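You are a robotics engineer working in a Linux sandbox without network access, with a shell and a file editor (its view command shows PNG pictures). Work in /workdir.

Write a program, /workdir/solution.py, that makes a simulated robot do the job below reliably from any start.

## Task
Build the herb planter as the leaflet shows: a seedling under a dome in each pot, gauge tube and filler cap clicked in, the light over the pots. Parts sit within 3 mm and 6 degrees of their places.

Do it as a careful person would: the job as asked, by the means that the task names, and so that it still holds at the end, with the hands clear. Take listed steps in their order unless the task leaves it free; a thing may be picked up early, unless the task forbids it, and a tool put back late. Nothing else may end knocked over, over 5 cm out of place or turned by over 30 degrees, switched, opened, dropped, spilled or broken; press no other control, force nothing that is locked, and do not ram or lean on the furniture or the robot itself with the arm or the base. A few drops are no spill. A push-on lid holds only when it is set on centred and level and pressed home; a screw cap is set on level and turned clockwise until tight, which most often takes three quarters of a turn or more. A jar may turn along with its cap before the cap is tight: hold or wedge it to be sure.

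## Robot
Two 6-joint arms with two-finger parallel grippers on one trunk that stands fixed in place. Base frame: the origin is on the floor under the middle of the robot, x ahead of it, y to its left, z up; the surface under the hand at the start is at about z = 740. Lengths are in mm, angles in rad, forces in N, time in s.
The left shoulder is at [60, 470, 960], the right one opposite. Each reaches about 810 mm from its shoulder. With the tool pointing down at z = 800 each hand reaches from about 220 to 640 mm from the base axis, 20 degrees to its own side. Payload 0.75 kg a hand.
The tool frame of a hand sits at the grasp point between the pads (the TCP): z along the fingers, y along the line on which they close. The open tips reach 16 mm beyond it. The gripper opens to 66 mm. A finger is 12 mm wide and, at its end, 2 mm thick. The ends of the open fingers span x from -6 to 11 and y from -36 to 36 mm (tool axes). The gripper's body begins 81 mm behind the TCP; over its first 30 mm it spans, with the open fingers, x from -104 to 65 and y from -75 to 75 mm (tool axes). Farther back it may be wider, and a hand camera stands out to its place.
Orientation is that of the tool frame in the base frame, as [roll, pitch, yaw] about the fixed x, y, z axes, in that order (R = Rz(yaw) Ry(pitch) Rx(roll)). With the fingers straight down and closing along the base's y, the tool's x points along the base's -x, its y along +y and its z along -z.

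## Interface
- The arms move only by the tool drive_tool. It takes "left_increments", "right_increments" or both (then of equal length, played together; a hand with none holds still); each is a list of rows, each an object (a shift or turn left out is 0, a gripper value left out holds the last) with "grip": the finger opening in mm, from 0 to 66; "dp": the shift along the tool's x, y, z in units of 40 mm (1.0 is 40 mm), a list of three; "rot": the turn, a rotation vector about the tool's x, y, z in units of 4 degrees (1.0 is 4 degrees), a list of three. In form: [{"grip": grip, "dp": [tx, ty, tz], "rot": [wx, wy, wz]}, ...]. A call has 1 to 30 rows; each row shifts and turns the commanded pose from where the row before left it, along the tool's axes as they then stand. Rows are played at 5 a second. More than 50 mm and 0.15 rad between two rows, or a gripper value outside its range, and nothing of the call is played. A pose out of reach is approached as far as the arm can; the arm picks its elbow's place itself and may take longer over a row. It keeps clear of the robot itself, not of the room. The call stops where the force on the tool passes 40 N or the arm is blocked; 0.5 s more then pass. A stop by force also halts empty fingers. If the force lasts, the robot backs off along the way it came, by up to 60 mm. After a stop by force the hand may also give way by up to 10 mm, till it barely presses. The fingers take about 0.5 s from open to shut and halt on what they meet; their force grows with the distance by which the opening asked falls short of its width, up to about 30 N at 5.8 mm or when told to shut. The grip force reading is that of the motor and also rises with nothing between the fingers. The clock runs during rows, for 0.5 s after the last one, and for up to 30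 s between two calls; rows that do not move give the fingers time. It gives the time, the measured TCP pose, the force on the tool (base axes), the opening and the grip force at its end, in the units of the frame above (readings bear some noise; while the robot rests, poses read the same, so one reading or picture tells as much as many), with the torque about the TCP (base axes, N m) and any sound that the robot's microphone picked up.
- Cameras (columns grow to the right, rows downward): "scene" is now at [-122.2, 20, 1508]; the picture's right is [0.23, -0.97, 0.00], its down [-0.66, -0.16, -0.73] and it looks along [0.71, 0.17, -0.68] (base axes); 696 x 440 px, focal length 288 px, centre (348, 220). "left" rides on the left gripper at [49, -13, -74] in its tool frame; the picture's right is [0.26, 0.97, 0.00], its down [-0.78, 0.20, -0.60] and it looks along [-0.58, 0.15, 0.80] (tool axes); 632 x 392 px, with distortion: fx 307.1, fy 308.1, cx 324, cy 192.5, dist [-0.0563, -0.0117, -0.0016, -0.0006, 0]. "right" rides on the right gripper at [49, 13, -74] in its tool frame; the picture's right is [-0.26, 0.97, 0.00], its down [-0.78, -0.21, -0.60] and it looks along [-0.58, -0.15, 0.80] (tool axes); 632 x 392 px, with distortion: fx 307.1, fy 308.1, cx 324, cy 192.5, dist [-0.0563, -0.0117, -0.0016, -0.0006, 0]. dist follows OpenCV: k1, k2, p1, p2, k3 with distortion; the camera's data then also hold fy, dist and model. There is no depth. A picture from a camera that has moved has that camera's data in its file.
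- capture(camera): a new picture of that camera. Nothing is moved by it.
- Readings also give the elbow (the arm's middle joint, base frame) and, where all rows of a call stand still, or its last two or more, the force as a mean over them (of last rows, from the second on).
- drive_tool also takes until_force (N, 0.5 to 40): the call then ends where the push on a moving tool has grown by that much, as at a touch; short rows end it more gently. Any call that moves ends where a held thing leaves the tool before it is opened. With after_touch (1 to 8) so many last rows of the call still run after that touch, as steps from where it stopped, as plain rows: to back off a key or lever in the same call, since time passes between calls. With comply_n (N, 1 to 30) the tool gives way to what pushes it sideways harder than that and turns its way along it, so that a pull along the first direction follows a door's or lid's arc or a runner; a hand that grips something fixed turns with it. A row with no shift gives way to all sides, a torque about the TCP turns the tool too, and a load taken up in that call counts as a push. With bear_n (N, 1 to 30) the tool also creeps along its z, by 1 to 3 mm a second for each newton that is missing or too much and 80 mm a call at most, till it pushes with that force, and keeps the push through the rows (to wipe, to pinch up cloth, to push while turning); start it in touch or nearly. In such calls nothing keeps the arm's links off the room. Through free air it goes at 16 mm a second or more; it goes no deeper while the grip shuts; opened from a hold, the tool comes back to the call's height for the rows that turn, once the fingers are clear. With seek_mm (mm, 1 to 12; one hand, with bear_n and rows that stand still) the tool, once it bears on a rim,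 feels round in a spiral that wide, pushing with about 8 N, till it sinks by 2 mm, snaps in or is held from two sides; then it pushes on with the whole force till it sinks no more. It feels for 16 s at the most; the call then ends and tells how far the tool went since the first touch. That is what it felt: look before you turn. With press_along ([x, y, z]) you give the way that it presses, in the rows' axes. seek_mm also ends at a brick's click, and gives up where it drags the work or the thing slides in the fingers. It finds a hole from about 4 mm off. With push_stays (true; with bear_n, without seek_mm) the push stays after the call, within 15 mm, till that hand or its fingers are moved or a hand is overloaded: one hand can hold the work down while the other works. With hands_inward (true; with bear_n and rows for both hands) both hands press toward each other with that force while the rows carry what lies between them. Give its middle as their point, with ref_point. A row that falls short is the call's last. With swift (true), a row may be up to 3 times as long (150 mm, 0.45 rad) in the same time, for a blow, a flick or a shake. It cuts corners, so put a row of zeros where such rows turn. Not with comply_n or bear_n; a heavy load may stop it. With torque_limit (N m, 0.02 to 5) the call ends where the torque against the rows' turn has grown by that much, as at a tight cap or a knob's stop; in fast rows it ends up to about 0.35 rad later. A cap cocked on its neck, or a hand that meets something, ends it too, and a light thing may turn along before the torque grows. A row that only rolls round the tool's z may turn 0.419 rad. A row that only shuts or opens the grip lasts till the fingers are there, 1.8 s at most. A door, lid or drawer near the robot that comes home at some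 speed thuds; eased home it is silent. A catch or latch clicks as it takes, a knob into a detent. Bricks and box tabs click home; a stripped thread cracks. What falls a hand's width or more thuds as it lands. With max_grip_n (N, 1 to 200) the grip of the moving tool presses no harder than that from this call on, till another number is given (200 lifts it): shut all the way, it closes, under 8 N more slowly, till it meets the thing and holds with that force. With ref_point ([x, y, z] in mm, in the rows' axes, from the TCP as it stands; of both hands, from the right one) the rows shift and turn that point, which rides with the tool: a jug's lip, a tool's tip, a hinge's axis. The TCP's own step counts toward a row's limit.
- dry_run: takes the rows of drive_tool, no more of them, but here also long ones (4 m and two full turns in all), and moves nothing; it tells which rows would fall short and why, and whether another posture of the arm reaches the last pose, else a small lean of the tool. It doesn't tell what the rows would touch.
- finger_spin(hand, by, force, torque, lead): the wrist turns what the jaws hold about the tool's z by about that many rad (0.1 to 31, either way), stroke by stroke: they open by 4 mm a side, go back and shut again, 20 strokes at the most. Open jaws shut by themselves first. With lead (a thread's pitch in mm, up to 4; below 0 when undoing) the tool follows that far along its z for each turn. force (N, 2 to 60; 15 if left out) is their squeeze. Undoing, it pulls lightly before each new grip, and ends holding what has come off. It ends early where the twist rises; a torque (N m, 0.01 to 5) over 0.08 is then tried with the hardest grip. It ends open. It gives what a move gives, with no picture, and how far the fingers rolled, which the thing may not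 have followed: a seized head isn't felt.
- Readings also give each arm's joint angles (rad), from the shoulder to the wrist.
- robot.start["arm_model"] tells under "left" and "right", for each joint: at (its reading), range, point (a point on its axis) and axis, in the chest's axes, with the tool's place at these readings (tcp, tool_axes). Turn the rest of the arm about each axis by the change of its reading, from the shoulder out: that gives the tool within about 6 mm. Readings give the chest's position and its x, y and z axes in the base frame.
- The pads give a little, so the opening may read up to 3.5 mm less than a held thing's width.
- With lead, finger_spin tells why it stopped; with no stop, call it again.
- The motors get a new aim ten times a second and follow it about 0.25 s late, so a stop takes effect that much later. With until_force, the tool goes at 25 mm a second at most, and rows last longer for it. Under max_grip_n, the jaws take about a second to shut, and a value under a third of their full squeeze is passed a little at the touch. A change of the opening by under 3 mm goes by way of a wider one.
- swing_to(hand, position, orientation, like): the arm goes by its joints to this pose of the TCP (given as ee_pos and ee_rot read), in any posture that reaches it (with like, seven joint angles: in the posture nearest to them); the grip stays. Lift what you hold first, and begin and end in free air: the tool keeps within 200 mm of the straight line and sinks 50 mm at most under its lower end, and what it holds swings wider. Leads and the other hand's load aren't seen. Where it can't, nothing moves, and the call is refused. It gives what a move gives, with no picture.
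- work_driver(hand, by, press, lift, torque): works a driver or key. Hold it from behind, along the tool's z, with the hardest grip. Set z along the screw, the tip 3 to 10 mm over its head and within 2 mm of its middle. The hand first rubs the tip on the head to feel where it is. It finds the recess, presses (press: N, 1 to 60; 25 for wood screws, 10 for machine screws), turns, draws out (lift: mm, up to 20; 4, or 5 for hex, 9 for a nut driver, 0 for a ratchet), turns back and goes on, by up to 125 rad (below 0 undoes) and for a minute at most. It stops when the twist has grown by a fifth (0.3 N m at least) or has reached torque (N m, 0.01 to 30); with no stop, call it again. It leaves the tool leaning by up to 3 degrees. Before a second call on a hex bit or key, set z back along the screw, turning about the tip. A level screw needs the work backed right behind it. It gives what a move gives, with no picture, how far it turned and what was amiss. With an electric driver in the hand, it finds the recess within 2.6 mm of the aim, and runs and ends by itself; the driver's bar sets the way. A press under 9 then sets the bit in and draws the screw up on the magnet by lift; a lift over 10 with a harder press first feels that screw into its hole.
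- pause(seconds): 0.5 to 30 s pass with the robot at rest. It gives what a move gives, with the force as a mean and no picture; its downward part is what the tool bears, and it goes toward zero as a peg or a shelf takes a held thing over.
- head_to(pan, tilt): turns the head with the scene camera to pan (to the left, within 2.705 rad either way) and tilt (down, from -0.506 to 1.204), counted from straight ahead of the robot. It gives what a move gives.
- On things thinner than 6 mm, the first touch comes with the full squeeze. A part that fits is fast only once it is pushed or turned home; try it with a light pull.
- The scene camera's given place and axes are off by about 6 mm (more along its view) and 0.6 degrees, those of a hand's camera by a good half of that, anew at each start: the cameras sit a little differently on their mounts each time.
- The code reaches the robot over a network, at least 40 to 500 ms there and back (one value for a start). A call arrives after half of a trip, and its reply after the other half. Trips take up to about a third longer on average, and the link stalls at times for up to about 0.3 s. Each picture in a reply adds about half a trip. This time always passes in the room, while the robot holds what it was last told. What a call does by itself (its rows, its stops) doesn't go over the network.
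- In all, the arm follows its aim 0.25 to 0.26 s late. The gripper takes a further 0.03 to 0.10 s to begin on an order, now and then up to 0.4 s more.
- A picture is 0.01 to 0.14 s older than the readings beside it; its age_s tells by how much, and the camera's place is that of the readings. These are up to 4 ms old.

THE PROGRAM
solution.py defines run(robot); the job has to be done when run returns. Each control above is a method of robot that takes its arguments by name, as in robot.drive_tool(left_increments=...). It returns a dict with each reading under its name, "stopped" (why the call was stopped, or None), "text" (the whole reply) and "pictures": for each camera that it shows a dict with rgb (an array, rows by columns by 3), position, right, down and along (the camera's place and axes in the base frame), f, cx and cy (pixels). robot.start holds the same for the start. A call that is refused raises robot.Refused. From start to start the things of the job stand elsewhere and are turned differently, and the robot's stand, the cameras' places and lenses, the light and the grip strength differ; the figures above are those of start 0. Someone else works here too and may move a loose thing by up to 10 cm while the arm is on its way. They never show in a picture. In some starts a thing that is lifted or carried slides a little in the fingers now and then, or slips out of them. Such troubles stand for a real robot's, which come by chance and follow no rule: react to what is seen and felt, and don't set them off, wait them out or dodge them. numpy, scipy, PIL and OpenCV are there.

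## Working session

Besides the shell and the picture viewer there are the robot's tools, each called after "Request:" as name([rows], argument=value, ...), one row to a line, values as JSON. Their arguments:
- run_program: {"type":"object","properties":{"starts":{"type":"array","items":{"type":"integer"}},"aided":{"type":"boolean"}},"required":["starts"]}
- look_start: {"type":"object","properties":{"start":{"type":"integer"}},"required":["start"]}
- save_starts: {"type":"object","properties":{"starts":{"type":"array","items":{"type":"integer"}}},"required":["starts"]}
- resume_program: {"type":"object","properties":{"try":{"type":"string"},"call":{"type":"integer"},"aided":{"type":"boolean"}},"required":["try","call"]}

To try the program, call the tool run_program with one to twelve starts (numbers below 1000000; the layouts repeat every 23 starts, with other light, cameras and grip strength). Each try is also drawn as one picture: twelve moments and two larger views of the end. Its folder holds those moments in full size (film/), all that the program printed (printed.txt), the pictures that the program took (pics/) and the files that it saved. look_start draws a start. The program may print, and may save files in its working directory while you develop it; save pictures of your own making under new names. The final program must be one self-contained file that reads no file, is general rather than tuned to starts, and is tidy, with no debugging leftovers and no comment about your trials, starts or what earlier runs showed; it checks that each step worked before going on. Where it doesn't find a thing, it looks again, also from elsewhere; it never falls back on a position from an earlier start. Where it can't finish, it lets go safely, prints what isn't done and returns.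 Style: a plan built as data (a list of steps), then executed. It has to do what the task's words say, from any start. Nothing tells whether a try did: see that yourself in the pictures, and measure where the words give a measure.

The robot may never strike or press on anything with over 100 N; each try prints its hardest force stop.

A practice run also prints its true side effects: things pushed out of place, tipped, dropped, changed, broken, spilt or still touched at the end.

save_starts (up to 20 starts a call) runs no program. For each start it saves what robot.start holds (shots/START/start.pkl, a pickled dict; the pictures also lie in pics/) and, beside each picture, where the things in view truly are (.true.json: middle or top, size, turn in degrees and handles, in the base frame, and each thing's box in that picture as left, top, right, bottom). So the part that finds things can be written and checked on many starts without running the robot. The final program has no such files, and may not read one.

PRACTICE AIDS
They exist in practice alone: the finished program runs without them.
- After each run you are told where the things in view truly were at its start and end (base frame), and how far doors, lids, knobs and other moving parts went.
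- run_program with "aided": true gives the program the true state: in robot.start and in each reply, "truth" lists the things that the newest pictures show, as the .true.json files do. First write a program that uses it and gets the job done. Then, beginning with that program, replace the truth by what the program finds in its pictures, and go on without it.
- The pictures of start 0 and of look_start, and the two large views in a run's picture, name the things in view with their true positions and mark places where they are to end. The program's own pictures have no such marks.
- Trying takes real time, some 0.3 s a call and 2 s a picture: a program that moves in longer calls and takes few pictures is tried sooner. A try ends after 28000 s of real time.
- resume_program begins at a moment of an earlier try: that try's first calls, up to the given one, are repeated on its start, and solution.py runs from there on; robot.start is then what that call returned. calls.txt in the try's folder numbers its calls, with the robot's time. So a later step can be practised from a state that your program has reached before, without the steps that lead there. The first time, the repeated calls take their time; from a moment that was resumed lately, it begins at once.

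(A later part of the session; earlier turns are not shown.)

```bash
cd /workdir/dev; cat src/40_vision.py
```

```text
# ---------------------------------------------------------------- pictures

# One finger's hull: x, distance from the gripping plane, z in the tool's axes; and its three plain edges.
FINGER = np.array([(-0.32, -0.73, 12.74), (9.92, -0.58, 13.0), (9.15, 1.25, 13.0), (-22.9, 5.4, -51), (23.0, 28.6, -53.5),
                   (26, 6, -51), (-23, 28, -53), (21, 30, -76), (-21, 30, -76), (21, 7, -76), (-21, 7, -76)])
FINGER_EDGES = ((0, 3, 0.05, 0.7, 16), (0, 1, 0.2, 0.8, 5), (2, 4, 0.05, 0.6, 16))


def finger_corners(gap):
    return [(FINGER + (0, gap / 2, 0)) * (1, sign, 1) for sign in (1, -1)]


class Fingers:
    """The open fingers as a shape in the tool's axes."""

    clear, marks, middle, radius = False, (), np.zeros(3), 60.0

    def __init__(self, gap):
        lines = [(corners[a], corners[b] - corners[a], np.linspace(*shares)[:, None])
                 for corners in finger_corners(gap) for a, b, *shares in FINGER_EDGES]
        self.points = np.vstack([start + shares * way for start, way, shares in lines])
        self.spans = np.vstack([(shares[1] - shares[0] + 0 * shares) * way for _, way, shares in lines])

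    def edges(self, eye):
        return self.points, self.spans


class Thing:
    def __init__(self, shape, pose):
        self.shape, self.pose = shape, pose

    @property
    def middle(self):
        return carry(self.pose, self.shape.middle)

    def distance(self, points):
        return self.shape.distance(carry(invert(self.pose), points))

    def hides(self, points, eye):
        back = invert(self.pose)
        return self.shape.blocks(carry(back, points), carry(back, eye), 0.6)


def ramp(values, low, high):
    return np.clip((values - low) / (high - low), 0, 1)


def balanced(rgb):
    """A picture's log colours, freed of exposure and colour cast by the blue of the table."""
    logs = np.log(cv2.GaussianBlur(rgb.astype(np.float32), (0, 0), 0.8) + 8)
    where = lattice([1], np.linspace(-0.6, 0.6, rgb.shape[0]), np.linspace(-1, 1, rgb.shape[1])).astype(np.float32)
    some, colours = where[::13], logs.reshape(-1, 3)[::13]
    cast = np.array([[0.2] * 3, [0.0] * 3, [0.0] * 3])
    for _ in range(4):
        red, green, blue = (colours - some @ cast).T
        table = (blue - red > 0.28) & (np.abs(green - (red + blue) / 2) < 0.12) & (green > 4.0)
        if table.sum() > 400:
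            spots, excess = some[table], colours[table] - (4.35, 4.61, 4.83)
            light = excess.mean(1, keepdims=True)
            cast = np.linalg.solve(spots.T @ spots + np.diag([0, 50, 50]), spots.T @ (excess - light))
            cast[0] += np.median(light)
    return logs - (where @ cast.astype(np.float32)).reshape(logs.shape)


def colours_of(rgb):
    """How well each pixel matches each named colour, from 0 to 255."""
    red, green, blue = balanced(rgb).transpose(2, 0, 1)
    light, tint, cool = (red + green + blue) / 3, green - (red + blue) / 2, blue - red
    plain = ramp(np.abs(cool), 0.4, 0.25) * ramp(tint, 0.16, 0.1)
    matches = {
        "green": ramp(tint, 0.14, 0.24) * ramp(green - red, 0, 0.06) * ramp(light, 2.8, 3.2),
        "blue": ramp(cool, 0.2, 0.35) * ramp(light, 3.0, 3.4) * ramp(tint, 0.2, 0.12),
        "white": plain * ramp(light, 4.9, 5.2),
        "pale": plain * ramp(light, 4.0, 4.4),
        "dark": ramp(light, 3.9, 3.4) * ramp(tint, 0.25, 0.15),
        "orange": ramp(-cool, 0.45, 0.7) * ramp(tint, 0.04, 0.12) * ramp(light, 4.1, 4.5),
        "red": ramp(red - green, 0.3, 0.55) * ramp(red, 3.9, 4.3),
    }
    return {name: (255 * match).astype(np.uint8) for name, match in matches.items()}


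class View:
    """One picture, with the camera's pose as the calibration corrects it."""

    def __init__(self, picture, calibration=None, gap=66.0):
        left, _, right = np.linalg.svd(np.array([picture["right"], picture["down"], picture["along"]], float).T)
        self.given = frame(picture["position"], left @ right)
        self.focal = np.array([picture["f"], picture.get("fy", picture["f"])])
        self.centre = np.array([picture["cx"], picture["cy"]])
        self.lens = np.array(picture.get("dist", np.zeros(5)), float)
        self.rgb = np.asarray(picture["rgb"], np.uint8)
        self.calibration, self.gap = calibration, gap
        self.reading = calibration and self.given @ invert(calibration.given_mount)
        self.slack = np.zeros(6)
        self.spread = np.repeat((0.07 * DEG, 0.4) if calibration else (0.8 * DEG, 8.0), 3)
        self.layers = {}
        self.update()

    def update(self):
        if self.calibration:
            self.tool = self.calibration.true_pose(self.reading)
            self.pose = self.tool @ self.calibration.mount @ motion(self.slack)
        else:
            self.pose = self.given @ motion(self.slack)
        self.eye = self.pose[:3, 3]

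    def pixels(self, local):
        """Where points given in the camera's axes show; far outside if they are not in front."""
        depth = np.maximum(local[..., 2], 1e-3)
        x, y = local[..., 0] / depth, local[..., 1] / depth
        k1, k2, p1, p2, _ = self.lens.tolist()
        x, y = np.clip(x, -50, 50), np.clip(y, -50, 50)
        r2 = np.minimum(x * x + y * y, 2.2)
        gain = 1 + r2 * (k1 + r2 * k2) + 2 * (p1 * y + p2 * x) * (r2 < 2.2)
        return np.stack([(x * gain + p2 * r2) * float(self.focal[0]) + float(self.centre[0]),
                         (y * gain + p1 * r2) * float(self.focal[1]) + float(self.centre[1])], -1)

    def project(self, points):
        return self.pixels((points - self.eye) @ self.pose[:3, :3])

    def layer(self, name):
        """The open area, the smoothed picture, a colour's match or, for a blur, the edges' directions."""
        if name not in self.layers:
            if name == "open":
                self.layers[name] = self.open_area()
            elif name == "smooth":
                self.layers[name] = cv2.GaussianBlur(self.rgb.astype(np.uint16) * 64, (0, 0), 0.6)
            elif isinstance(name, str):
                self.layers.update(colours_of(self.rgb))
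            else:
                self.layers[name] = self.edge_field(name)
        return self.layers[name]

    def edge_field(self, blur):
        smooth = cv2.GaussianBlur(self.rgb.astype(np.float32), (0, 0), 0.8)
        gx, gy = (cv2.Sobel(smooth, cv2.CV_32F, *order, scale=0.125) for order in ((1, 0), (0, 1)))
        xx, yy, xy = (gx * gx).sum(2), (gy * gy).sum(2), (gx * gy).sum(2)
        field = np.dstack([xx - yy, 2 * xy]) / (xx + yy + 16)[..., None] * self.layer("open")[..., None]
        return np.rint(127 * cv2.GaussianBlur(field, (0, 0), blur)).astype(np.int8)

    def open_area(self):
        """1 where the picture shows the room, 0 on the fingers and at the border."""
        area = np.zeros(self.rgb.shape[:2], np.uint8)
        area[3:-3, 3:-3] = 1
        if self.calibration:
            to_camera = invert(self.calibration.mount)
            for corners in finger_corners(self.gap):
                between = np.linspace(0, 1, 9)[:, None, None, None]
                local = carry(to_camera, (corners[:, None] * between + corners * (1 - between)).reshape(-1, 3))
                hull = cv2.convexHull(np.rint(self.pixels(local[local[:, 2] > 8])).astype(np.int32))
                cv2.fillConvexPoly(area, hull, 0)
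                cv2.polylines(area, [hull], True, 0, 7)
        return area

    def unexplained(self, things, floors=()):
        """The open area without what the known things cover, and without the edges of the floors."""
        area = self.layer("open").copy()
        for floor in floors:
            points, spans = floor.shape.edges(carry(invert(floor.pose), self.eye))
            ends = carry(invert(self.pose) @ floor.pose, np.stack([points - spans / 2, points + spans / 2], 1))
            cv2.polylines(area, list(np.rint(self.pixels(ends[(ends[..., 2] > 60).all(1)])).astype(np.int32)), False, 0, 4)
        for thing in things:
            local = carry(invert(self.pose) @ thing.pose, thing.shape.skin)
            if self.faces(thing) and (local[:, 2] > 20).any():
                hull = cv2.convexHull(np.rint(self.pixels(local[local[:, 2] > 20])).astype(np.int32))
                cv2.fillConvexPoly(area, hull, 0)
                cv2.polylines(area, [hull], True, 0, 3)
        return area

    def look_up(self, name, pixels):
        layer = self.layer(name) if isinstance(name, (str, float)) else name
        columns = np.clip(pixels[..., 0] + 0.5, 0, layer.shape[1] - 1).astype(np.intp)
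        rows = np.clip(pixels[..., 1] + 0.5, 0, layer.shape[0] - 1).astype(np.intp)
        return layer[rows, columns]

    def shows(self, points, others=()):
        """Which points lie in the open part of the picture and behind none of the other things."""
        shown = self.look_up("open", self.project(points)) > 0
        for other in others:
            if other.shape.clear or not shown.any():
                continue
            ways, middle = points - self.eye, other.middle - self.eye
            along = np.clip(ways @ middle / (ways * ways).sum(1), 0, 1)
            near = np.flatnonzero(shown & (np.linalg.norm(along[:, None] * ways - middle, axis=1) < other.shape.radius))
            if len(near):
                shown[near] = ~other.hides(points[near], self.eye)
        return shown

    def weight(self, point):
        """How much this picture counts for what stands at a point."""
        return min(1.0, 400 / length(point - self.eye)) ** 2 if self.calibration else 0.3

    def faces(self, thing):
        """Whether any of the thing may be in the picture."""
        local = carry(invert(self.pose), thing.middle)
        return bool((np.abs(local[:2]) - local[2] * np.array([1.2, 0.75]) < 1.6 * thing.shape.radius).all())

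    def find_edges(self, pixels, normals, reach):
        """For each pixel, the way along its normal to the likeliest edge, and whether there is one."""
        ways = np.arange(-reach - 1.5, reach + 1.6, 0.5)
        spots = (pixels[:, None] + ways[:, None] * normals[:, None]).astype(np.float32)
        aside = (normals[:, None, ::-1] * (1, -1)).astype(np.float32)
        profile = sum(cv2.remap(self.layer("smooth"), spots + k * aside, None, cv2.INTER_LINEAR) for k in (-1, 0, 1)) / np.float32(192)
        slope = np.linalg.norm(profile[:, 4:] - profile[:, :-4] + 2 * (profile[:, 3:-1] - profile[:, 1:-3]), axis=2) / 4
        before, peak, after, ways = slope[:, :-2], slope[:, 1:-1], slope[:, 2:], ways[3:-3]
        merit = peak / (peak + 8) * np.exp(-(ways / reach) ** 2) * ((peak >= before) & (peak > after) & (peak > 2.5))
        pick = np.arange(len(pixels)), merit.argmax(1)
        bend = np.minimum(before[pick] - 2 * peak[pick] + after[pick], -1e-6)
        found = ways[pick[1]] + 0.25 * np.clip((before[pick] - after[pick]) / bend, -1, 1)
        return found, (merit[pick] > 0) * np.minimum(peak[pick] / 8, 1)

    def forget(self):
        self.layers.clear()


# ---------------------------------------------------------------- fitting models to pictures

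class Outline:
    """The edges of one thing that one view shows, and where the picture has them."""

    def __init__(self, view, thing, scene):
        self.view, self.thing = view, thing
        points, spans = thing.shape.edges(carry(invert(thing.pose), view.eye))
        shown = view.shows(carry(thing.pose, points), [other for other in scene if other is not thing])
        self.points, self.spans = points[shown], spans[shown]

    def near(self, point, reach):
        close = np.linalg.norm(self.points - point, axis=1) < reach
        self.points, self.spans = self.points[close], self.spans[close]
        return self

    def trace(self):
        """Where the edges should show, with their normals and weights."""
        pixels = self.view.project(carry(self.thing.pose, self.points))
        along = (self.view.project(carry(self.thing.pose, self.points + 0.1 * self.spans)) - pixels) * 10
        stretch = np.linalg.norm(along, axis=1) + 1e-9
        self.normals, self.weights = along[:, ::-1] * (1, -1) / stretch[:, None], np.minimum(stretch / 5, 1)
        return pixels

    def measure(self, reach):
        pixels = self.trace()
        way, self.strength = self.view.find_edges(pixels, self.normals, reach)
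        self.found = pixels + way[:, None] * self.normals
        return self

    def doubt(self, point):
        """How unsure these edges would leave the place of a point of the thing, in mm."""
        self.trace()
        slopes = (self.slopes() @ adjoint(frame(point)))[:, 2:] * (0.01, 1, 1, 1)
        matrix = slopes.T @ (self.weights[:, None] * slopes) / (1 + self.weights.sum() / 80)
        return math.sqrt(np.trace(np.linalg.inv(matrix + np.diag([0.02, 0.02, 0.02, 1.0]))[:3, :3]))

    def misses(self):
        return ((self.found - self.view.project(carry(self.thing.pose, self.points))) * self.normals).sum(1)

    def slopes(self):
        """How far each edge moves in the picture with a small step of the thing, in the base frame."""
        points = carry(self.thing.pose, self.points)
        pixels = self.view.project(points[:, None] + np.r_[np.zeros((1, 3)), 0.1 * np.eye(3)])
        shifts = ((pixels[:, 1:] - pixels[:, :1]) * self.normals[:, None]).sum(2) * 10
        return np.c_[np.cross(points, shifts), shifts]

    def equations(self, scale):
        misses, slopes = self.misses(), self.slopes()
        weights = self.weights * self.strength / (1 + (misses / scale) ** 2) ** 2 / scale**2
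        weights /= 1 + self.weights.sum() / 80
        return slopes.T @ (weights[:, None] * slopes), slopes.T @ (weights * misses)

    def support(self):
        """How much edge lies where the model has it, and how much there should be."""
        return np.array([self.weights @ ((self.strength > 0) & (np.abs(self.misses()) < 1.1)), self.weights.sum()])


class Fit:
    """A thing's pose as a step from a first guess, with its spread in the axes of an anchor."""

    def __init__(self, thing, spread, anchor=None):
        self.thing, self.guess, self.spread = thing, thing.pose, np.array(spread, float)
        self.anchor = frame(thing.pose[:3, 3]) if anchor is None else anchor
        self.step, self.doubt, self.agreed, self.seen = np.zeros(6), self.spread, 0.0, 0.0

    def update(self):
        self.thing.pose = self.anchor @ motion(self.step) @ invert(self.anchor) @ self.guess

    def slopes(self):
        return adjoint(self.anchor @ frame(self.step[3:]))

    @property
    def support(self):
        return self.agreed / max(self.seen, 1e-6)

    @property
    def rating(self):
        """About 1 where the pictures show the thing as they should, and less where they show little of it."""
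        return self.agreed / (self.seen + 3) / self.thing.shape.sharp


def spread_of(shift, height, tilt, yaw):
    return np.array([tilt * DEG, tilt * DEG, yaw * DEG, shift, shift, height])


def adjust(views, fits, scene, reaches=(5, 3, 2), calibrate=False):
    """Moves the things, and with calibrate the cameras too, till the models' edges lie on the pictures'."""
    unknowns = {id(fit): (fit.step, fit.spread) for fit in fits}
    for view in views if calibrate else ():
        unknowns[id(view)] = (view.slack, view.spread)
        if view.calibration:
            unknowns[id(view.calibration)] = (view.calibration.values, Calibration.SPREAD)
    ends = np.cumsum([len(values) for values, _ in unknowns.values()])
    places = {key: np.arange(end - len(unknowns[key][0]), end) for key, end in zip(unknowns, ends)}
    firmness = np.concatenate([spread for _, spread in unknowns.values()]) ** -2.0
    for index, reach in enumerate(reaches):
        if index in (0, len(reaches) - 1):
            outlines = [(fit, Outline(view, fit.thing, scene)) for view in views for fit in fits if view.faces(fit.thing)]
            outlines = [(fit, outline) for fit, outline in outlines if len(outline.points) > 3]
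        for _, outline in outlines:
            outline.measure(reach)
        for _ in range(3):
            matrix, pull = np.diag(firmness), -firmness * np.concatenate([values for values, _ in unknowns.values()])
            cameras = {view: camera_slopes(view) for view in views} if calibrate else {}
            for fit, outline in outlines:
                terms = [(id(fit), fit.slopes())] + cameras.get(outline.view, [])
                place, slopes = np.concatenate([places[key] for key, _ in terms]), np.hstack([s for _, s in terms])
                own_matrix, own_pull = outline.equations(0.4 * reach)
                matrix[np.ix_(place, place)] += slopes.T @ own_matrix @ slopes
                pull[place] += slopes.T @ own_pull
            change = np.linalg.solve(matrix, pull)
            for key, (values, _) in unknowns.items():
                values += change[places[key]]
            for item in fits + list(cameras):
                item.update()
    doubts = np.sqrt(np.diag(np.linalg.inv(matrix)))
    for fit in fits:
        fit.doubt = doubts[places[id(fit)]]
        fit.agreed, fit.seen = sum((outline.support() for owner, outline in outlines if owner is fit), np.zeros(2))
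    return outlines


def camera_slopes(view):
    terms = [(id(view), -adjoint(view.pose))]
    if view.calibration:
        terms.append((id(view.calibration), -view.calibration.slopes(view.reading, view.pose)))
    return terms
```

```bash
cd /workdir/dev; cat src/50_search.py src/60_world.py
```

```text
# ---------------------------------------------------------------- searching pictures

class Template:
    """A thing's edges and colour marks in one view, to be tried at many poses near its own."""

    def __init__(self, view, thing, area=None, scene=(), most=60):
        self.view, self.shape, self.pose = view, thing.shape, thing.pose
        self.area, self.most = view.layer("open") if area is None else area, most
        self.others = [other for other in scene if other is not thing and not other.shape.clear]
        self.marks = [(colour, carry(thing.pose, marks)) for colour, marks in thing.shape.marks]
        self.weight = view.weight(thing.middle)

    def edges(self):
        """Points spread evenly over the edges in the picture, and twice the angle of each one's normal."""
        view = self.view
        points, spans = self.shape.edges(carry(invert(self.pose), view.eye))
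        points, spans = carry(self.pose, points), spans @ self.pose[:3, :3].T
        along = (view.project(points + 0.1 * spans) - view.project(points)) * 10
        stretch = np.minimum(np.linalg.norm(along, axis=1), 40) + 1e-9
        for other in self.others:
            stretch[other.hides(points, view.eye)] = 1e-9
        picks = np.searchsorted(np.cumsum(stretch), (np.arange(self.most) + 0.5) / self.most * stretch.sum())
        angles = 2 * np.arctan2(along[picks, 0], -along[picks, 1])
        return points[picks], np.c_[np.cos(angles), np.sin(angles)].astype(np.float32)

    def pixels(self, points, moves):
        poses = (invert(self.view.pose) @ moves).astype(np.float32)
        return self.view.pixels(points.astype(np.float32) @ poses[:, :3, :3].transpose(0, 2, 1) + poses[:, None, :3, 3])

    def edge_score(self, moves, blur):
        """For each move, the agreement of the edges in view, and the share that is in view."""
        points, normals = self.edges
        pixels = self.pixels(points, moves)
        shown = self.view.look_up(self.area, pixels)
        agreement = (self.view.look_up(blur, pixels) * normals).sum(2) * (max(1.0, 0.6 * blur) / 127)
        return self.weight * np.array([(np.maximum(agreement, -0.1) * shown).mean(1), shown.mean(1)])

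    def colour_score(self, moves):
        total = np.zeros((2, len(moves)))
        for colour, points in self.marks:
            pixels = self.pixels(points, moves)
            shown = self.view.look_up(self.area, pixels)
            match = self.view.look_up(colour.removeprefix("not "), pixels) / 255
            total += [((1 - match if colour.startswith("not ") else match) * shown).mean(1), shown.mean(1)]
        return self.weight * total / max(len(self.marks), 1)


def share(score):
    return score[0] / (score[1] + 0.06)


def likeness(templates, moves, blur):
    return share(sum(t.edge_score(moves, blur) for t in templates)) + share(sum(t.colour_score(moves) for t in templates))


def climb(score, spread, rounds, count):
    """The best step that sampling finds, drawing ever closer round the best samples."""
    random, spread = np.random.default_rng(0), np.asarray(spread, float)
    middle, scatter = np.zeros(len(spread)), np.eye(len(spread))
    best = middle
    for index in range(rounds):
        draws = middle + random.normal(size=(count, len(spread))) @ np.linalg.cholesky(scatter).T
        draws[0] = best
        leaders = draws[np.argsort(-score(draws * spread, index / rounds))[:max(6, count // 12)]]
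        scatter = 0.3 * scatter + 0.7 * (leaders - middle).T @ (leaders - middle) / len(leaders)
        middle, best = leaders.mean(0), leaders[0]
    return best * spread


def snap(fit, views, spread, areas=None, scene=()):
    """Moves a fit's thing to where it looks most like the pictures, within about the spread."""
    thing, free = fit.thing, np.flatnonzero(spread)
    templates = [Template(view, thing, areas and areas[view], scene) for view in views if view.faces(thing)]
    if not templates:
        return 0.0
    anchor = fit.anchor @ motion(fit.step)

    def moves(steps):
        return anchor @ motions(steps @ np.eye(6)[free]) @ invert(anchor)

    def score(steps, progress):
        return likeness(templates, moves(steps), 3.0 if progress < 0.5 else 1.0) - 0.004 * ((steps / spread[free]) ** 2).sum(1)

    best = moves(climb(score, spread[free], 8, 50 * len(free))[None])
    fit.step[:] = step_of(invert(fit.anchor) @ best[0] @ anchor)
    fit.update()
    return float(likeness(templates, best, 1.0)[0])


def best_fit(thing, views, scene, spread, anchor=None):
    """Fits a thing from many starts within about the spread, as like edges side by side can trap a single fit."""
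    guess, random, fits = thing.pose, np.random.default_rng(0), []
    stray = spread * (spread > np.repeat((0.4 * DEG, 1.2), 3))

    def merit(fit):
        return fit.rating - 0.01 * ((fit.step / spread) ** 2).sum()

    for index in range(20 if stray.any() else 1):
        thing.pose = guess
        fit = Fit(thing, spread, anchor)
        if index in (1, 2):
            snap(fit, views, 0.5 * index * stray, scene=scene)
        elif index:
            fit.step[:] = max(fits, key=merit).step + random.normal(size=6) * stray * random.uniform(0.1, 0.6)
            fit.update()
        adjust(views, [fit], scene, (6, 4, 3, 2, 2))
        fits.append(fit)
        if index > 7 and max(fits, key=merit).rating > 1:
            break
    fit = max(fits, key=merit)
    fit.update()
    return fit


def scan(shape, stance, views, areas, spots, count):
    """The poses, in one stance and at one of the spots each, where the shape looks most like the pictures."""
    standing = abs(stance[2, 2]) > 0.99
    period = shape.period if stance is shape.stances[0] else 2 * math.pi
    yaws = [0.0] if standing and shape.round else np.arange(-period / 2, period / 2, 1.4 * shape.grain / shape.radius)
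    scores = np.zeros((len(yaws), len(spots)))
    tiles = np.unique(np.floor(spots[:, :2] / (50 * shape.grain)), axis=0, return_inverse=True)[1].ravel()
    for members in (np.flatnonzero(tiles == tile) for tile in range(tiles.max() + 1)):
        middle = spots[members].mean(0)
        moves = motions(np.c_[np.zeros((len(members), 3)), spots[members] - middle])
        worth = {view: view.look_up(areas[view], view.project(spots[members] + 20 * UP)).mean() * view.weight(middle) for view in views}
        seeing = sorted((view for view in views if worth[view]), key=worth.get)[-6:]
        for index, yaw in enumerate(yaws if seeing else ()):
            templates = [Template(view, Thing(shape, upright(*middle, yaw) @ stance), areas[view], most=36) for view in seeing]
            colour = share(sum(template.colour_score(moves) for template in templates))
            likely = colour > 0.5
            if likely.any():
                edges = sum(template.edge_score(moves[likely], 1.0 if shape.grain < 5 else 3.0) for template in templates)
                scores[index, members[likely]] = np.minimum(colour[likely], 0.85) + share(edges)
    best, poses = scores.max(0), []
    while len(poses) < count and best.max() > 0:
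        index = best.argmax()
        poses.append(upright(*spots[index], yaws[scores[:, index].argmax()]) @ stance)
        best[np.linalg.norm(spots - spots[index], axis=1) < 4 * shape.grain] = 0
    return poses


def find_mount(views):
    """Finds where the camera sits on its hand from the fingers' outlines, which all its pictures share."""
    calibration, blend = views[0].calibration, copy.copy(views[0])
    blend.rgb = np.mean([view.rgb for view in views], 0).astype(np.uint8)
    blend.calibration, blend.given, blend.layers = None, calibration.given_mount, {}
    blend.update()
    fingers, spread = Thing(Fingers(blend.gap), np.eye(4)), np.r_[[0.3 * DEG] * 3, 3.0, 3.0, 6.0]
    fit = Fit(fingers, spread, blend.pose)
    template = Template(blend, fingers)

    def score(steps, progress):
        moves = blend.pose @ motions(np.c_[0 * steps, steps]) @ invert(blend.pose)
        return template.edge_score(moves, 7.0 if progress < 0.5 else 3.0)[0]

    fit.step[3:] = climb(score, 1.3 * spread[3:], 8, 400)
    fit.update()
    adjust([blend], [fit], (), (8, 5, 3, 2, 2))
    if fit.support > 0.6:
        calibration.seen_mount = invert(fingers.pose) @ calibration.given_mount
    for view in views:
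        view.forget()
        view.update()
    return fit.support


def align(views, things):
    """Finds an arm's errors roughly, so that its pictures agree with the things already known."""
    calibration = views[0].calibration
    templates = {view: [Template(view, thing, scene=things, most=50) for thing in things if view.faces(thing)] for view in views}
    slopes = {view: calibration.slopes(view.reading, view.pose) * Calibration.SPREAD for view in views}
    # The errors turn the hand by degrees, but shift its fingertips by millimetres only.
    shifts = np.vstack([(adjoint(invert(view.tool)) @ slopes[view])[3:] for view in views]) / (5.0 * math.sqrt(len(views)))
    root = np.linalg.cholesky(np.linalg.inv(np.eye(shifts.shape[1]) + shifts.T @ shifts))
    slopes = {view: adjoint(invert(view.pose)) @ slopes[view] @ root for view in views}
    modes = np.linalg.svd(np.vstack([np.repeat((300, 1), 3)[:, None] * own for own in slopes.values()]))[2][:4].T
    spread = np.r_[[1.4] * 4, 13.0, 10.0]

    def score(steps, progress):
        total = -0.02 * ((steps / spread) ** 2).sum(1)
        for view, group in templates.items():
            moves = view.pose @ np.linalg.inv(motions(steps[:, :4] @ (slopes[view] @ modes).T)) @ invert(view.pose)
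            moves[:, :2, 3] += steps[:, 4:]
            for template in group:
                matched, shown = template.colour_score(moves)
                total += matched - 0.6 * shown + template.edge_score(moves, 7.0 if progress < 0.6 else 3.0)[0]
        return total

    best = climb(score, spread, 12, 250)
    calibration.values += Calibration.SPREAD * (root @ modes @ best[:4])
    for view in views:
        view.update()
    return best[4:]
# ---------------------------------------------------------------- the things on the table

SEEN, SURE = 0.55, 0.7
FLOORS = {TRAY: 4.0, TROUGH: 4.3, DECK: PLATE}


def resting(thing, shift):
    """How far a thing at rest may be from a guess at its pose."""
    height, tilt = (3.0, 2.0) if thing.shape in (DECK, LAMP, LEAFLET) or tilt_of(thing.pose) > 0.1 else (0.3, 0.1)
    return spread_of(shift, height, tilt, shift / thing.shape.radius / DEG)


class World:
    """The things whose poses are known, those that were lost, those built in by name, and the table's outline."""

    def __init__(self):
        self.things, self.lost, self.built, self.corners = [], [], {}, None

    def all(self, *shapes):
        return [thing for thing in self.things if thing.shape in shapes]

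    def first(self, shape):
        return next(iter(self.all(shape)), None)

    def loose(self, *shapes):
        return [thing for thing in self.all(*shapes) if thing not in self.built.values()]

    @property
    def base(self):
        """The part by which the planter is best seen."""
        return self.built.get("deck") or self.built["trough"]

    def without(self, thing):
        return [other for other in self.things if other is not thing]

    def lose(self, thing):
        """Notes that a thing has to be looked for. The planter stays an obstacle meanwhile."""
        self.lost.append(thing)
        if thing not in self.built.values():
            self.things = self.without(thing)

    def move(self, thing, pose):
        """Gives a thing a new pose. What is built moves as one."""
        change = motion(step_of(pose @ invert(thing.pose)))
        for other in self.built.values() if thing in self.built.values() else [thing]:
            other.pose = change @ other.pose

    def refit(self, views, thing, shift, least=15):
        """Fits a resting thing's place and turn to pictures, if they show at least so much of its edges."""
        before = thing.pose
        turning = 0.01 if thing.shape.round and tilt_of(before) < 0.2 else shift / thing.shape.radius / DEG
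        fit = best_fit(thing, views, self.things, spread_of(shift, 1.0, 0.15, turning))
        fit.step[[0, 1, 5] if fit.rating > SEEN and fit.seen > least else slice(None)] = 0
        fit.update()
        after, thing.pose = thing.pose, before
        self.move(thing, after)
        return fit

    def find_table(self, view):
        xs, ys = np.arange(100, 1000, 4), np.arange(-1000, 1000, 4)
        spots = lattice(xs, ys, [TABLE])
        blue = ndimage.binary_opening(view.look_up("blue", view.project(spots)).reshape(len(xs), len(ys)) > 160, iterations=2)
        labels = ndimage.label(ndimage.binary_dilation(blue, iterations=3))[0] * blue
        sizes = np.bincount(labels[blue])
        top = spots[(sizes > 0.05 * sizes.sum())[labels.ravel()], :2]
        self.corners = cv2.boxPoints(cv2.minAreaRect(top.astype(np.float32))).astype(float)

    def inland(self, points):
        """How far the points lie inside the table's edge."""
        sides = np.roll(self.corners, -1, 0) - self.corners
        normals = sides[:, ::-1] * (-1, 1) / np.linalg.norm(sides, axis=1)[:, None]
        return (points[..., :2] @ normals.T - (self.corners * normals).sum(1)).min(-1)

    def ground(self, spots, floors=FLOORS):
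        """The spots, each at the height of the table or of the highest floor that covers it."""
        spots = np.c_[spots[:, :2], np.full(len(spots), TABLE)]
        for thing in self.all(*floors):
            inside = (np.abs(carry(invert(thing.pose), spots)[:, :2]) < thing.shape.high[:2]).all(1)
            spots[inside, 2] = np.maximum(spots[inside, 2], thing.pose[2, 3] + FLOORS[thing.shape])
        return spots

    def spots(self, grain, margin=0.0, near=None, reach=math.inf, floors=FLOORS):
        """A grid of spots on the table, perhaps only those within reach of a point."""
        spots = lattice(*(np.arange(low, high, grain) for low, high in zip(self.corners.min(0), self.corners.max(0))))
        spots = spots[self.inland(spots) > margin]
        return self.ground(spots if near is None else spots[np.linalg.norm(spots - near[:2], axis=1) < reach], floors)

    def overlaps(self, thing):
        """Whether a thing would stand where a known one does."""
        inner = carry(thing.pose, thing.shape.middle + 0.75 * (thing.shape.skin - thing.shape.middle))
        others = self.all(TRAY, TROUGH, LEAFLET) if thing.shape is TRAY else [other for other in self.things if other.shape is not TRAY]
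        return any(other.distance(inner).min() < 0 or length(other.middle - thing.middle) < 25 for other in others if other is not thing)

    def search(self, shape, views, count=1, fallen=False, near=None, reach=math.inf):
        """Adds up to count more things of one shape that the views show; fallen ones may lie anyhow, also on the planter."""
        floors = () if shape is TRAY else FLOORS if fallen else (TRAY,)
        spots = self.spots(shape.grain, 0.6 * (shape.high - shape.middle)[:2].min(), near, reach, floors)
        spots = spots[(np.linalg.norm(spots[:, None] - list(SHOULDER.values()), axis=2) < 930).any(1)]
        solid = [thing for thing in self.things if thing.shape not in floors]
        for thing in solid if shape.grain < 5 else self.all(TROUGH, LEAFLET, shape):
            spots = spots[thing.distance(spots + 10 * UP) > 5]
        areas = {view: view.unexplained(solid, self.all(*floors)) for view in views}
        rated, found, step = [], [], 0.7 * shape.grain
        for stance in shape.stances[:None if fallen else 1] if len(spots) else ():
            for pose in scan(shape, stance, views, areas, spots, count + 9):
                thing = Thing(shape, pose)
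                fit = Fit(thing, resting(thing, 2 * shape.grain))
                snap(fit, views, np.array([0, 0, step / shape.radius, step, step, 0]), areas)
                if not self.overlaps(fit.thing):
                    adjust(views, [fit], self.things, (4, 3, 2))
                    templates = [Template(view, fit.thing, areas[view]) for view in views]
                    rated.append((fit.rating + likeness(templates, np.eye(4)[None], 1.0)[0], fit))
        for _, fit in sorted(rated, key=lambda pair: -pair[0]):
            log("candidate", shape.name, fit.thing.middle, round(tilt_of(fit.thing.pose) / DEG), "%.2f rating %.2f seen %.0f" % (_, fit.rating, fit.seen))
            if fit.rating > SURE and len(found) < count and not self.overlaps(fit.thing):
                found.append(fit.thing)
                self.things.append(fit.thing)

    def refine(self, views, reaches, shift=3.0):
        """Fits the cameras and all things to each other."""
        fits = [Fit(thing, resting(thing, shift)) for thing in self.things]
        adjust(views, fits, self.things, reaches, calibrate=True)
        return fits

    def turn_trough(self, views):
        """Settles at which end of the trough the float's well stands."""
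        trough = self.first(TROUGH)
        poses, edges = (trough.pose, trough.pose @ turned(z=math.pi)), []
        for trough.pose in poses:
            outlines = [Outline(view, trough, self.things).near((*GAUGE, 42), 20) for view in views]
            edges.append(sum(outline.measure(2).support()[0] for outline in outlines if len(outline.points)))
        trough.pose = poses[int(np.argmax(edges))]

    def calibrate(self, overview, views):
        """Finds the large things in the head's picture, and calibrates the arms on them."""
        self.find_table(overview)
        for shape in (TROUGH, LEAFLET, DECK, LAMP):
            self.search(shape, [overview])
        if not self.all(TROUGH):
            raise Trouble("the trough is not to be seen")
        shifts = []
        for calibration in dict.fromkeys(view.calibration for view in views):
            own = [view for view in views if view.calibration is calibration]
            find_mount(own)
            shifts.append(align(own, self.things))
        move = frame((*np.mean(shifts, 0), 0))
        for thing in self.things:
            thing.pose = move @ thing.pose
        overview.given = move @ overview.given
        overview.update()
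        views = [overview, *views]
        self.refine(views, (14, 10, 7, 5), 15.0)
        self.turn_trough(views)
        self.things = self.without(self.first(LEAFLET))
        self.refine(views, (5, 4, 3), 10.0)
        self.search(LEAFLET, views)
        self.refine(views, (5, 4, 3), 10.0)
        self.find_table(overview)

    def take_stock(self, views):
        """Finds the other things, the plain ones first, and betters the calibration with each group."""
        for group in ((TRAY,), (POT, SEEDLING), (CAP, FLOAT, POST, DOME, TUBE)):
            for shape in group:
                self.search(shape, views, STOCK[shape])
            fits = self.refine(views, (4, 3, 2))
        self.things = [fit.thing for fit in fits if fit.rating > SURE or fit.thing.shape is TROUGH]
        if self.missing():
            self.complete(views)
            self.refine(views, (4, 3, 2))
        if len(self.things) < sum(STOCK.values()) - 3:
            raise Trouble("several parts are not to be seen")
        self.built["trough"] = self.first(TROUGH)
        self.lost = [Thing(shape, self.base.pose) for shape in self.missing() if shape not in (TRAY, LEAFLET)]

    def missing(self):
        return [shape for shape, count in STOCK.items() if len(self.all(shape)) < count]

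    def complete(self, views, near=None, reach=math.inf):
        """Looks for what is missing, also lying down or upside down."""
        for shape in self.missing():
            self.search(shape, views, STOCK[shape] - len(self.all(shape)), True, near, reach)

    def find_seated(self, views):
        """Takes up a lost part that lies in its seat, as built in if it sits right there."""
        for step in PLAN:
            if step.name not in self.built and step.on in self.built and step.shape in self.missing():
                thing = Thing(step.shape, None)
                rating, sits = self.fit_seated(views, step, thing)
                if rating > SURE and all(length(other.middle - thing.middle) > 15 for other in self.all(step.shape)):
                    self.things.append(thing)
                    self.built.update({step.name: thing} if sits else {})

    def fit_seated(self, views, step, thing):
        """Fits a part near its seat. Gives the rating, and whether the part sits there for all that the pictures show."""
        seat, fits = self.built[step.on].pose @ step.seat, []
        for spread in (spread_of(2, 2.5, 3, 2), spread_of(4, 6, 9, 4)):
            thing.pose = seat
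            fits.append(best_fit(thing, views, self.things, spread))
        fit = fits[1] if fits[1].rating > fits[0].rating + 0.08 else fits[0]
        fit.update()
        off = invert(seat) @ thing.pose
        near = length(off[:3, 3] * (1, 1, 0.5 if step.clicks else 0.8)) < 3.5 and tilt_of(off) < 6.5 * DEG
        sits = fits[0].seen < 20 or (fit.rating > SEEN and near)
        if sits:
            thing.pose = seat
        return fit.rating, sits

    def find_planter(self, views):
        """Finds the planter again after it was moved, and tells whether the views show it."""
        base, rated = self.base, []
        before, areas = base.pose, {view: view.layer("open") for view in views}
        spots = self.spots(base.shape.grain / 2, near=base.middle, reach=140) * (1, 1, 0) + before[2, 3] * UP
        for pose in [before] + scan(base.shape, np.eye(4), views, areas, spots, 4):
            self.move(base, upright(*pose[:3, 3], yaw_of(before) + wrapped(yaw_of(pose) - yaw_of(before), math.pi)))
            rated.append((self.refit(views, base, 12.0).rating, base.pose))
        rating, pose = max(rated, key=lambda pair: pair[0])
        self.move(base, pose if rating > SEEN else before)
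        return rating > SEEN

    def review(self, views, near=None, reach=math.inf):
        """Drops the loose things that the views do not show where they were, and looks for all that is lost."""
        if self.base in self.lost and self.find_planter(views):
            self.lost = [thing for thing in self.lost if thing is not self.base]
        self.find_seated(views)
        fits = [Fit(thing, resting(thing, 3.0)) for thing in self.loose(*STOCK) if thing.shape not in (TRAY, LEAFLET)]
        adjust(views, fits, self.things, (4, 3, 2))
        for fit in fits:
            if fit.seen < 30 or fit.rating < SURE:
                fit.thing.pose = fit.guess
            if fit.seen > 30 and fit.rating < SEEN:
                self.lose(fit.thing)
        self.complete(views, near, reach)
        self.lost = [thing for thing in self.lost if thing is self.base or thing.shape in self.missing()]
```

```bash
cd /workdir/dev; cat src/30_kinematics.py src/70_arm.py
```

```text
# ---------------------------------------------------------------- kinematics

SHOULDER = {"left": np.array([60.0, 470.0, 960.0]), "right": np.array([60.0, -470.0, 960.0])}
SENSE = {"left": -1, "right": 1}
UPPER_ARM, FOREARM, HAND = np.array([60.0, 0.0, 300.0]), 300.0, 199.8
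DOWN = frame(rotation=np.diag([-1.0, 1.0, -1.0]))


def tool_pose(position, heading, tilt=0.0):
    """The fingers point down, leaning by tilt toward the heading; the camera rides at the rear."""
    return upright(*position, heading) @ turned(y=-tilt) @ DOWN


def forward(side, joints):
    """The tool's pose, and each joint's axis as a unit step in the base frame."""
    links = (SHOULDER[side], 0 * UP, UPPER_ARM, FOREARM * UP, 0 * UP, 0 * UP)
    roll, pitch = SENSE[side] * UP, np.array([0.0, 1.0, 0.0])
    pose, axes = np.eye(4), []
    for link, axis, angle in zip(links, (roll, pitch, pitch, roll, pitch, roll), joints):
        pose = pose @ frame(link, turn(axis * angle))
        way = pose[:3, :3] @ axis
        axes.append(np.r_[way, np.cross(pose[:3, 3], way)])
    return pose @ frame(HAND * UP), np.array(axes).T


def inverse(side, poses):
    """Joint angles (elbow up, wrist bent down) for one pose or an array of them."""
    wrist = poses[..., :3, 3] - HAND * poses[..., :3, 2] - SHOULDER[side]
    span, upper = np.linalg.norm(wrist, axis=-1), length(UPPER_ARM)
    waist = np.arctan2(wrist[..., 1], wrist[..., 0])
    lean = np.arctan2(np.hypot(wrist[..., 0], wrist[..., 1]), wrist[..., 2])
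    first = lean - np.arccos(np.clip((upper**2 + span**2 - FOREARM**2) / (2 * upper * span), -1, 1))
    second = lean + np.arccos(np.clip((FOREARM**2 + span**2 - upper**2) / (2 * FOREARM * span), -1, 1))
    shoulder = first - math.atan2(UPPER_ARM[0], UPPER_ARM[2])
    cw, sw, cs, ss = np.cos(waist), np.sin(waist), np.cos(second), np.sin(second)
    forearm = np.stack([np.stack(row, -1) for row in ((cw * cs, sw * cs, -ss), (-sw, cw, 0 * cw), (cw * ss, sw * ss, cs))], -2)
    rest, sense = forearm @ poses[..., :3, :3], SENSE[side]
    return np.stack([sense * waist, shoulder, second - shoulder, sense * np.arctan2(rest[..., 1, 2], rest[..., 0, 2]),
                     np.arccos(np.clip(rest[..., 2, 2], -1, 1)), sense * np.arctan2(rest[..., 2, 1], -rest[..., 2, 0])], -1)


class Calibration:
    """How an arm truly differs from its readings: joint offsets, sag, and how it and its camera are mounted."""

    SPREAD = np.r_[np.array([1.2, 0.5, 0.5, 2.5, 2.5, 2.5, 0.3, 0.4, 0.2]) * DEG,
                   [0.35 * DEG] * 3, 5.0, 3.0, 2.0, [0.15 * DEG] * 3, [0.3] * 3]

    def __init__(self, side, given_mount):
        self.side, self.values, self.stand = side, np.zeros(len(self.SPREAD)), frame(SHOULDER[side])
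        self.given_mount = self.seen_mount = given_mount

    @property
    def mount(self):
        return self.seen_mount @ motion(self.values[15:])

    def basis(self, reading):
        """The joint angles at a read pose, and how the offsets and the sag add to each."""
        joints = inverse(self.side, reading)
        elbow = joints[1] + math.atan2(UPPER_ARM[0], UPPER_ARM[2])
        out = reading[:2, 2] @ (math.cos(joints[0]), SENSE[self.side] * math.sin(joints[0]))
        fore = math.sin(joints[1] + joints[2])
        basis = np.eye(6, 9)
        basis[1, 6] = math.sin(elbow) + 0.7 * fore + 0.2 * out - 1.3
        basis[2, 7] = fore + 0.3 * out - 0.9
        basis[4, 8] = out
        return joints, basis

    def true_pose(self, reading):
        joints, basis = self.basis(reading)
        bent = forward(self.side, joints + basis @ self.values[:9])[0] @ invert(forward(self.side, joints)[0])
        return self.stand @ motion(self.values[9:15]) @ invert(self.stand) @ bent @ reading

    def reading_for(self, pose):
        reading = pose
        for _ in range(4):
            reading = pose @ invert(self.true_pose(reading)) @ reading
        return reading

    def slopes(self, reading, camera):
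        """How the camera's pose moves with each of the values."""
        joints, basis = self.basis(reading)
        return np.c_[forward(self.side, joints + basis @ self.values[:9])[1] @ basis, adjoint(self.stand), adjoint(camera)]
# ---------------------------------------------------------------- an arm

OPEN = 66.0
SPAN = 590.0
STIFFNESS = 1000 * np.array([43, 265, 227, 10.4, 37, 10.4])
FRICTION = 3.5
PLAY = np.array([8, 32, 14, 11, 13, 11]) / 1000


def wrist_of(poses):
    return poses[..., :3, 3] - HAND * poses[..., :3, 2]


def between(start, end, share):
    return start @ motion(share * step_of(invert(start) @ end))


class Arm:
    """One arm. Its poses are true ones; the readings and the command follow from the calibration.

    load is the thing in its fingers, hold that thing's pose in the tool's axes, and width the gap on it.
    Catches that are heard to snap in or pop out are added to sounds, with the place of the hand.
    """

    def __init__(self, robot, side, sounds):
        self.robot, self.side, self.sounds, self.width = robot, side, sounds, 0.0
        self.load = self.hold = self.gripped = self.route = self.view = None
        self.take(robot.start)
        self.command = self.reading
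        self.calibration = Calibration(side, invert(self.reading) @ View(robot.start["pictures"][side]).given)

    def take(self, reply):
        attitude = Rotation.from_euler("xyz", reply[f"{self.side}_ee_rot"]).as_matrix()
        self.reading = frame(reply[f"{self.side}_ee_pos"], attitude)
        self.gap, self.push = reply[f"{self.side}_finger_gap"], reply[f"{self.side}_contact_force"][2]
        self.sounds += [(sound, self.reading[:3, 3]) for sound in re.findall(r"\b(snap|pop)", reply["text"])]
        if self.load:
            self.load.pose = self.pose @ self.hold

    @property
    def pose(self):
        return self.calibration.true_pose(self.reading)

    @property
    def emptied(self):
        return bool(self.load) and self.gap < self.width / 2

    def miss(self, pose):
        """How far the foot of the load, or else the TCP, is from where it would be at a true pose of the tool."""
        return ((self.pose - pose) @ (self.hold if self.load else np.eye(4)))[:3, 3]

    def look(self):
        self.view = View(self.robot.capture(camera=self.side)["pictures"][self.side], self.calibration, self.gap)
        return self.view

    def drive(self, commands, grip=None, rest=1, **options):
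        """Plays one row for each commanded pose, and then some that stand still."""
        rows, last = [], self.command
        for command in list(commands) + [commands[-1] if len(commands) else last] * rest:
            step, last = step_of(invert(last) @ command), command
            rows.append({"dp": (step[3:] / 40).tolist(), "rot": (step[:3] / (4 * DEG)).tolist()})
        if grip is not None:
            rows[0]["grip"] = float(np.clip(grip, 0, OPEN))
        reply = self.robot.drive_tool(**{f"{self.side}_increments": rows}, **options)
        self.take(reply)
        self.command = self.reading if reply["stopped"] or "out of reach" in reply["text"] else last
        if self.emptied:
            raise Trouble(f"the {self.load.shape.name} slipped out")
        if reply["stopped"]:
            raise Trouble(f"the {self.side} hand stopped: {reply['stopped']}")

    def ease(self, command, pace, **options):
        """Takes the command straight to a pose close by, in rows of about pace mm."""
        step = step_of(invert(self.command) @ command)
        count = int(np.clip(max(length(step[3:]), 200 * length(step[:3])) / pace + 2, 2, 26))
        self.drive([self.command @ motion(step * (k + 1) / count) for k in range(count)], **options)

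    def aim_for(self, pose):
        """The joint angles to command for a true pose close by, if each joint goes on lagging as it does now."""
        command, reading, wanted = inverse(self.side, np.array([self.command, self.reading, self.calibration.reading_for(pose)]))
        return command + wrapped(wanted - reading)

    def nudge(self, pose, height):
        """Goes to a height over a true pose close by. Every joint arrives as in a descent, with its play taken up."""
        start, aim = inverse(self.side, self.command), self.aim_for(raised(pose, height))
        falling = np.subtract(*inverse(self.side, np.array([raised(pose, -1), pose])))
        back = aim - PLAY * np.where(falling > -1e-4, 1, -1)
        count = 2 + int(min(np.abs(wrapped(back - start)).max() / 0.025, 20))
        joints = [*np.linspace(start, start + wrapped(back - start), count + 1)[1:], *(back + share * (aim - back) for share in (0.5, 0.8, 1))]
        self.drive([forward(self.side, own)[0] for own in joints])
        self.heed(pose, height)

    def hangs(self, pose, height, tolerance):
        return length((self.miss(pose) - height * UP) * (1, 1, 0.3)) < tolerance

    def heed(self, pose, height):
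        if self.push > 8 and self.miss(pose)[2] > height + 4:
            raise Trouble(f"something is in the way of the {self.side} hand")

    def settle(self, pose, height, tolerance):
        """Nudges the tool till it hangs straight over a true pose."""
        miss = 0 * UP
        for gain in (1.0, 0.9, 0.7, 0.6, 0.5, 0.6, 0.5):
            self.nudge(frame((1 - gain) * miss) @ pose, height)
            miss = self.miss(pose) - height * UP
            if self.hangs(pose, height, tolerance):
                break

    def lower(self, pose, height, tolerance=math.inf):
        """Goes straight down to a height over a true pose, stopping at anything that it meets."""
        start = self.miss(pose)[2]
        for stage in np.linspace(start, height, 2 + int(abs(start - height) / 15))[1:]:
            self.ease(forward(self.side, self.aim_for(raised(pose, stage)))[0], 4)
            self.heed(pose, stage)
            log("lowered", self.miss(raised(pose, stage)))
        if not self.hangs(pose, height, tolerance):
            self.settle(pose, height, tolerance)

    def within_reach(self, pose):
        out = wrist_of(pose) - SHOULDER[self.side]
        return frame(-out * max(0, 1 - SPAN / length(out))) @ pose

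    def way(self, poses):
        """Poses close together along a way through the given ones, which goes by the joints in between."""
        joints = [inverse(self.side, pose) for pose in poses]
        result = []
        for start, end, first, last in zip(poses, poses[1:], joints, joints[1:]):
            count = 2 + int(max(np.abs(last - first).max() / 0.04, length(end[:3, 3] - start[:3, 3]) / 12))
            for share in np.arange(1, count + 1) / count:
                if np.abs(last - first)[[0, 3, 5]].max() < 0.3:
                    result.append(between(start, end, share))
                else:
                    pose = forward(self.side, first + share * (last - first))[0]
                    result.append(self.within_reach(raised(pose, start[2, 3] + share * (end - start)[2, 3] - pose[2, 3])))
        return result

    def follow(self, poses, grip=None, pace=None):
        """Goes through the true poses, easing in and out; pace is the longest row in mm."""
        pace = pace or (30 if self.load else 42)
        commands = [self.command] + self.way([self.command] + [self.calibration.reading_for(pose) for pose in poses])
        steps = np.array([step_of(invert(a) @ b) for a, b in zip(commands, commands[1:])])
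        marks = np.r_[0, np.cumsum(np.maximum(np.linalg.norm(steps[:, 3:], axis=1), 320 * np.linalg.norm(steps[:, :3], axis=1)))] / pace
        calls = 1 + int(marks[-1] / 25)
        count = 3 + int(marks[-1] / calls + 0.999)
        speeds = np.minimum(np.minimum(np.arange(1, count + 1), np.arange(count, 0, -1)), 3.0)
        for call in range(calls):
            places = np.interp((call + np.cumsum(speeds) / speeds.sum()) * marks[-1] / calls, marks, np.arange(len(marks)))
            indices = np.minimum(places.astype(int), len(steps) - 1)
            self.drive([commands[i] @ motion((place - i) * steps[i]) for i, place in zip(indices, places)], grip)

    def bent(self, force):
        """The change of the command by which the soft joints push the tool straight down with a force."""
        joints = inverse(self.side, self.reading)
        pose, axes = forward(self.side, joints)
        torques = axes.T @ np.r_[np.cross(pose[:3, 3], UP), UP] * -force
        return forward(self.side, joints + torques / STIFFNESS)[0] @ invert(pose)

    def rise(self, height):
        """Goes straight up after a descent, first taking up the joints' friction."""
        start = self.bent(-2 * FRICTION) @ self.command
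        shares = np.linspace(0, 1, 3 + int(height / 7))[1:]
        self.drive([between(self.command, start, 0.5), start] + [self.within_reach(raised(start, share * height)) for share in shares])

    def touch(self, depth, force=3.0):
        """Creeps down till the load bears on something, and gives the command at which it just rests there."""
        start, height = self.command, self.reading[2, 3]
        down = (forward(self.side, self.aim_for(raised(self.pose, -depth)))[0] - start)[:3, 3] / depth
        for _ in range(4):
            before = self.reading[2, 3]
            rows = min(30, 7 + int((depth - height + before) / 1.8))
            self.drive([], rest=rows, bear_n=force, press_along=(down @ start[:3, :3]).tolist())
            if height - self.reading[2, 3] > depth - 8 or before - self.reading[2, 3] < 7:
                break
        rest = frame(down * (height - self.reading[2, 3])) @ start
        self.command = raised(rest, -force - 2)
        return rest

    def press(self, rest, force):
        """Presses straight down from the command at which the load rests, and gives the one at which it then does."""
        height = self.reading[2, 3]
        self.ease(self.bent(force) @ rest, 3, rest=3)
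        return raised(rest, min(0, self.reading[2, 3] - height))

    def grip(self, gap, **options):
        self.drive([], gap, rest=3, **options)

    def reset(self):
        """Gives the arm an absolute aim in free air, so that its command is known again."""
        aim = self.within_reach(raised(self.reading, 15))
        orientation = Rotation.from_matrix(aim[:3, :3]).as_euler("xyz").tolist()
        self.take(self.robot.swing_to(hand=self.side, position=aim[:3, 3].tolist(), orientation=orientation))
        self.command = aim
```

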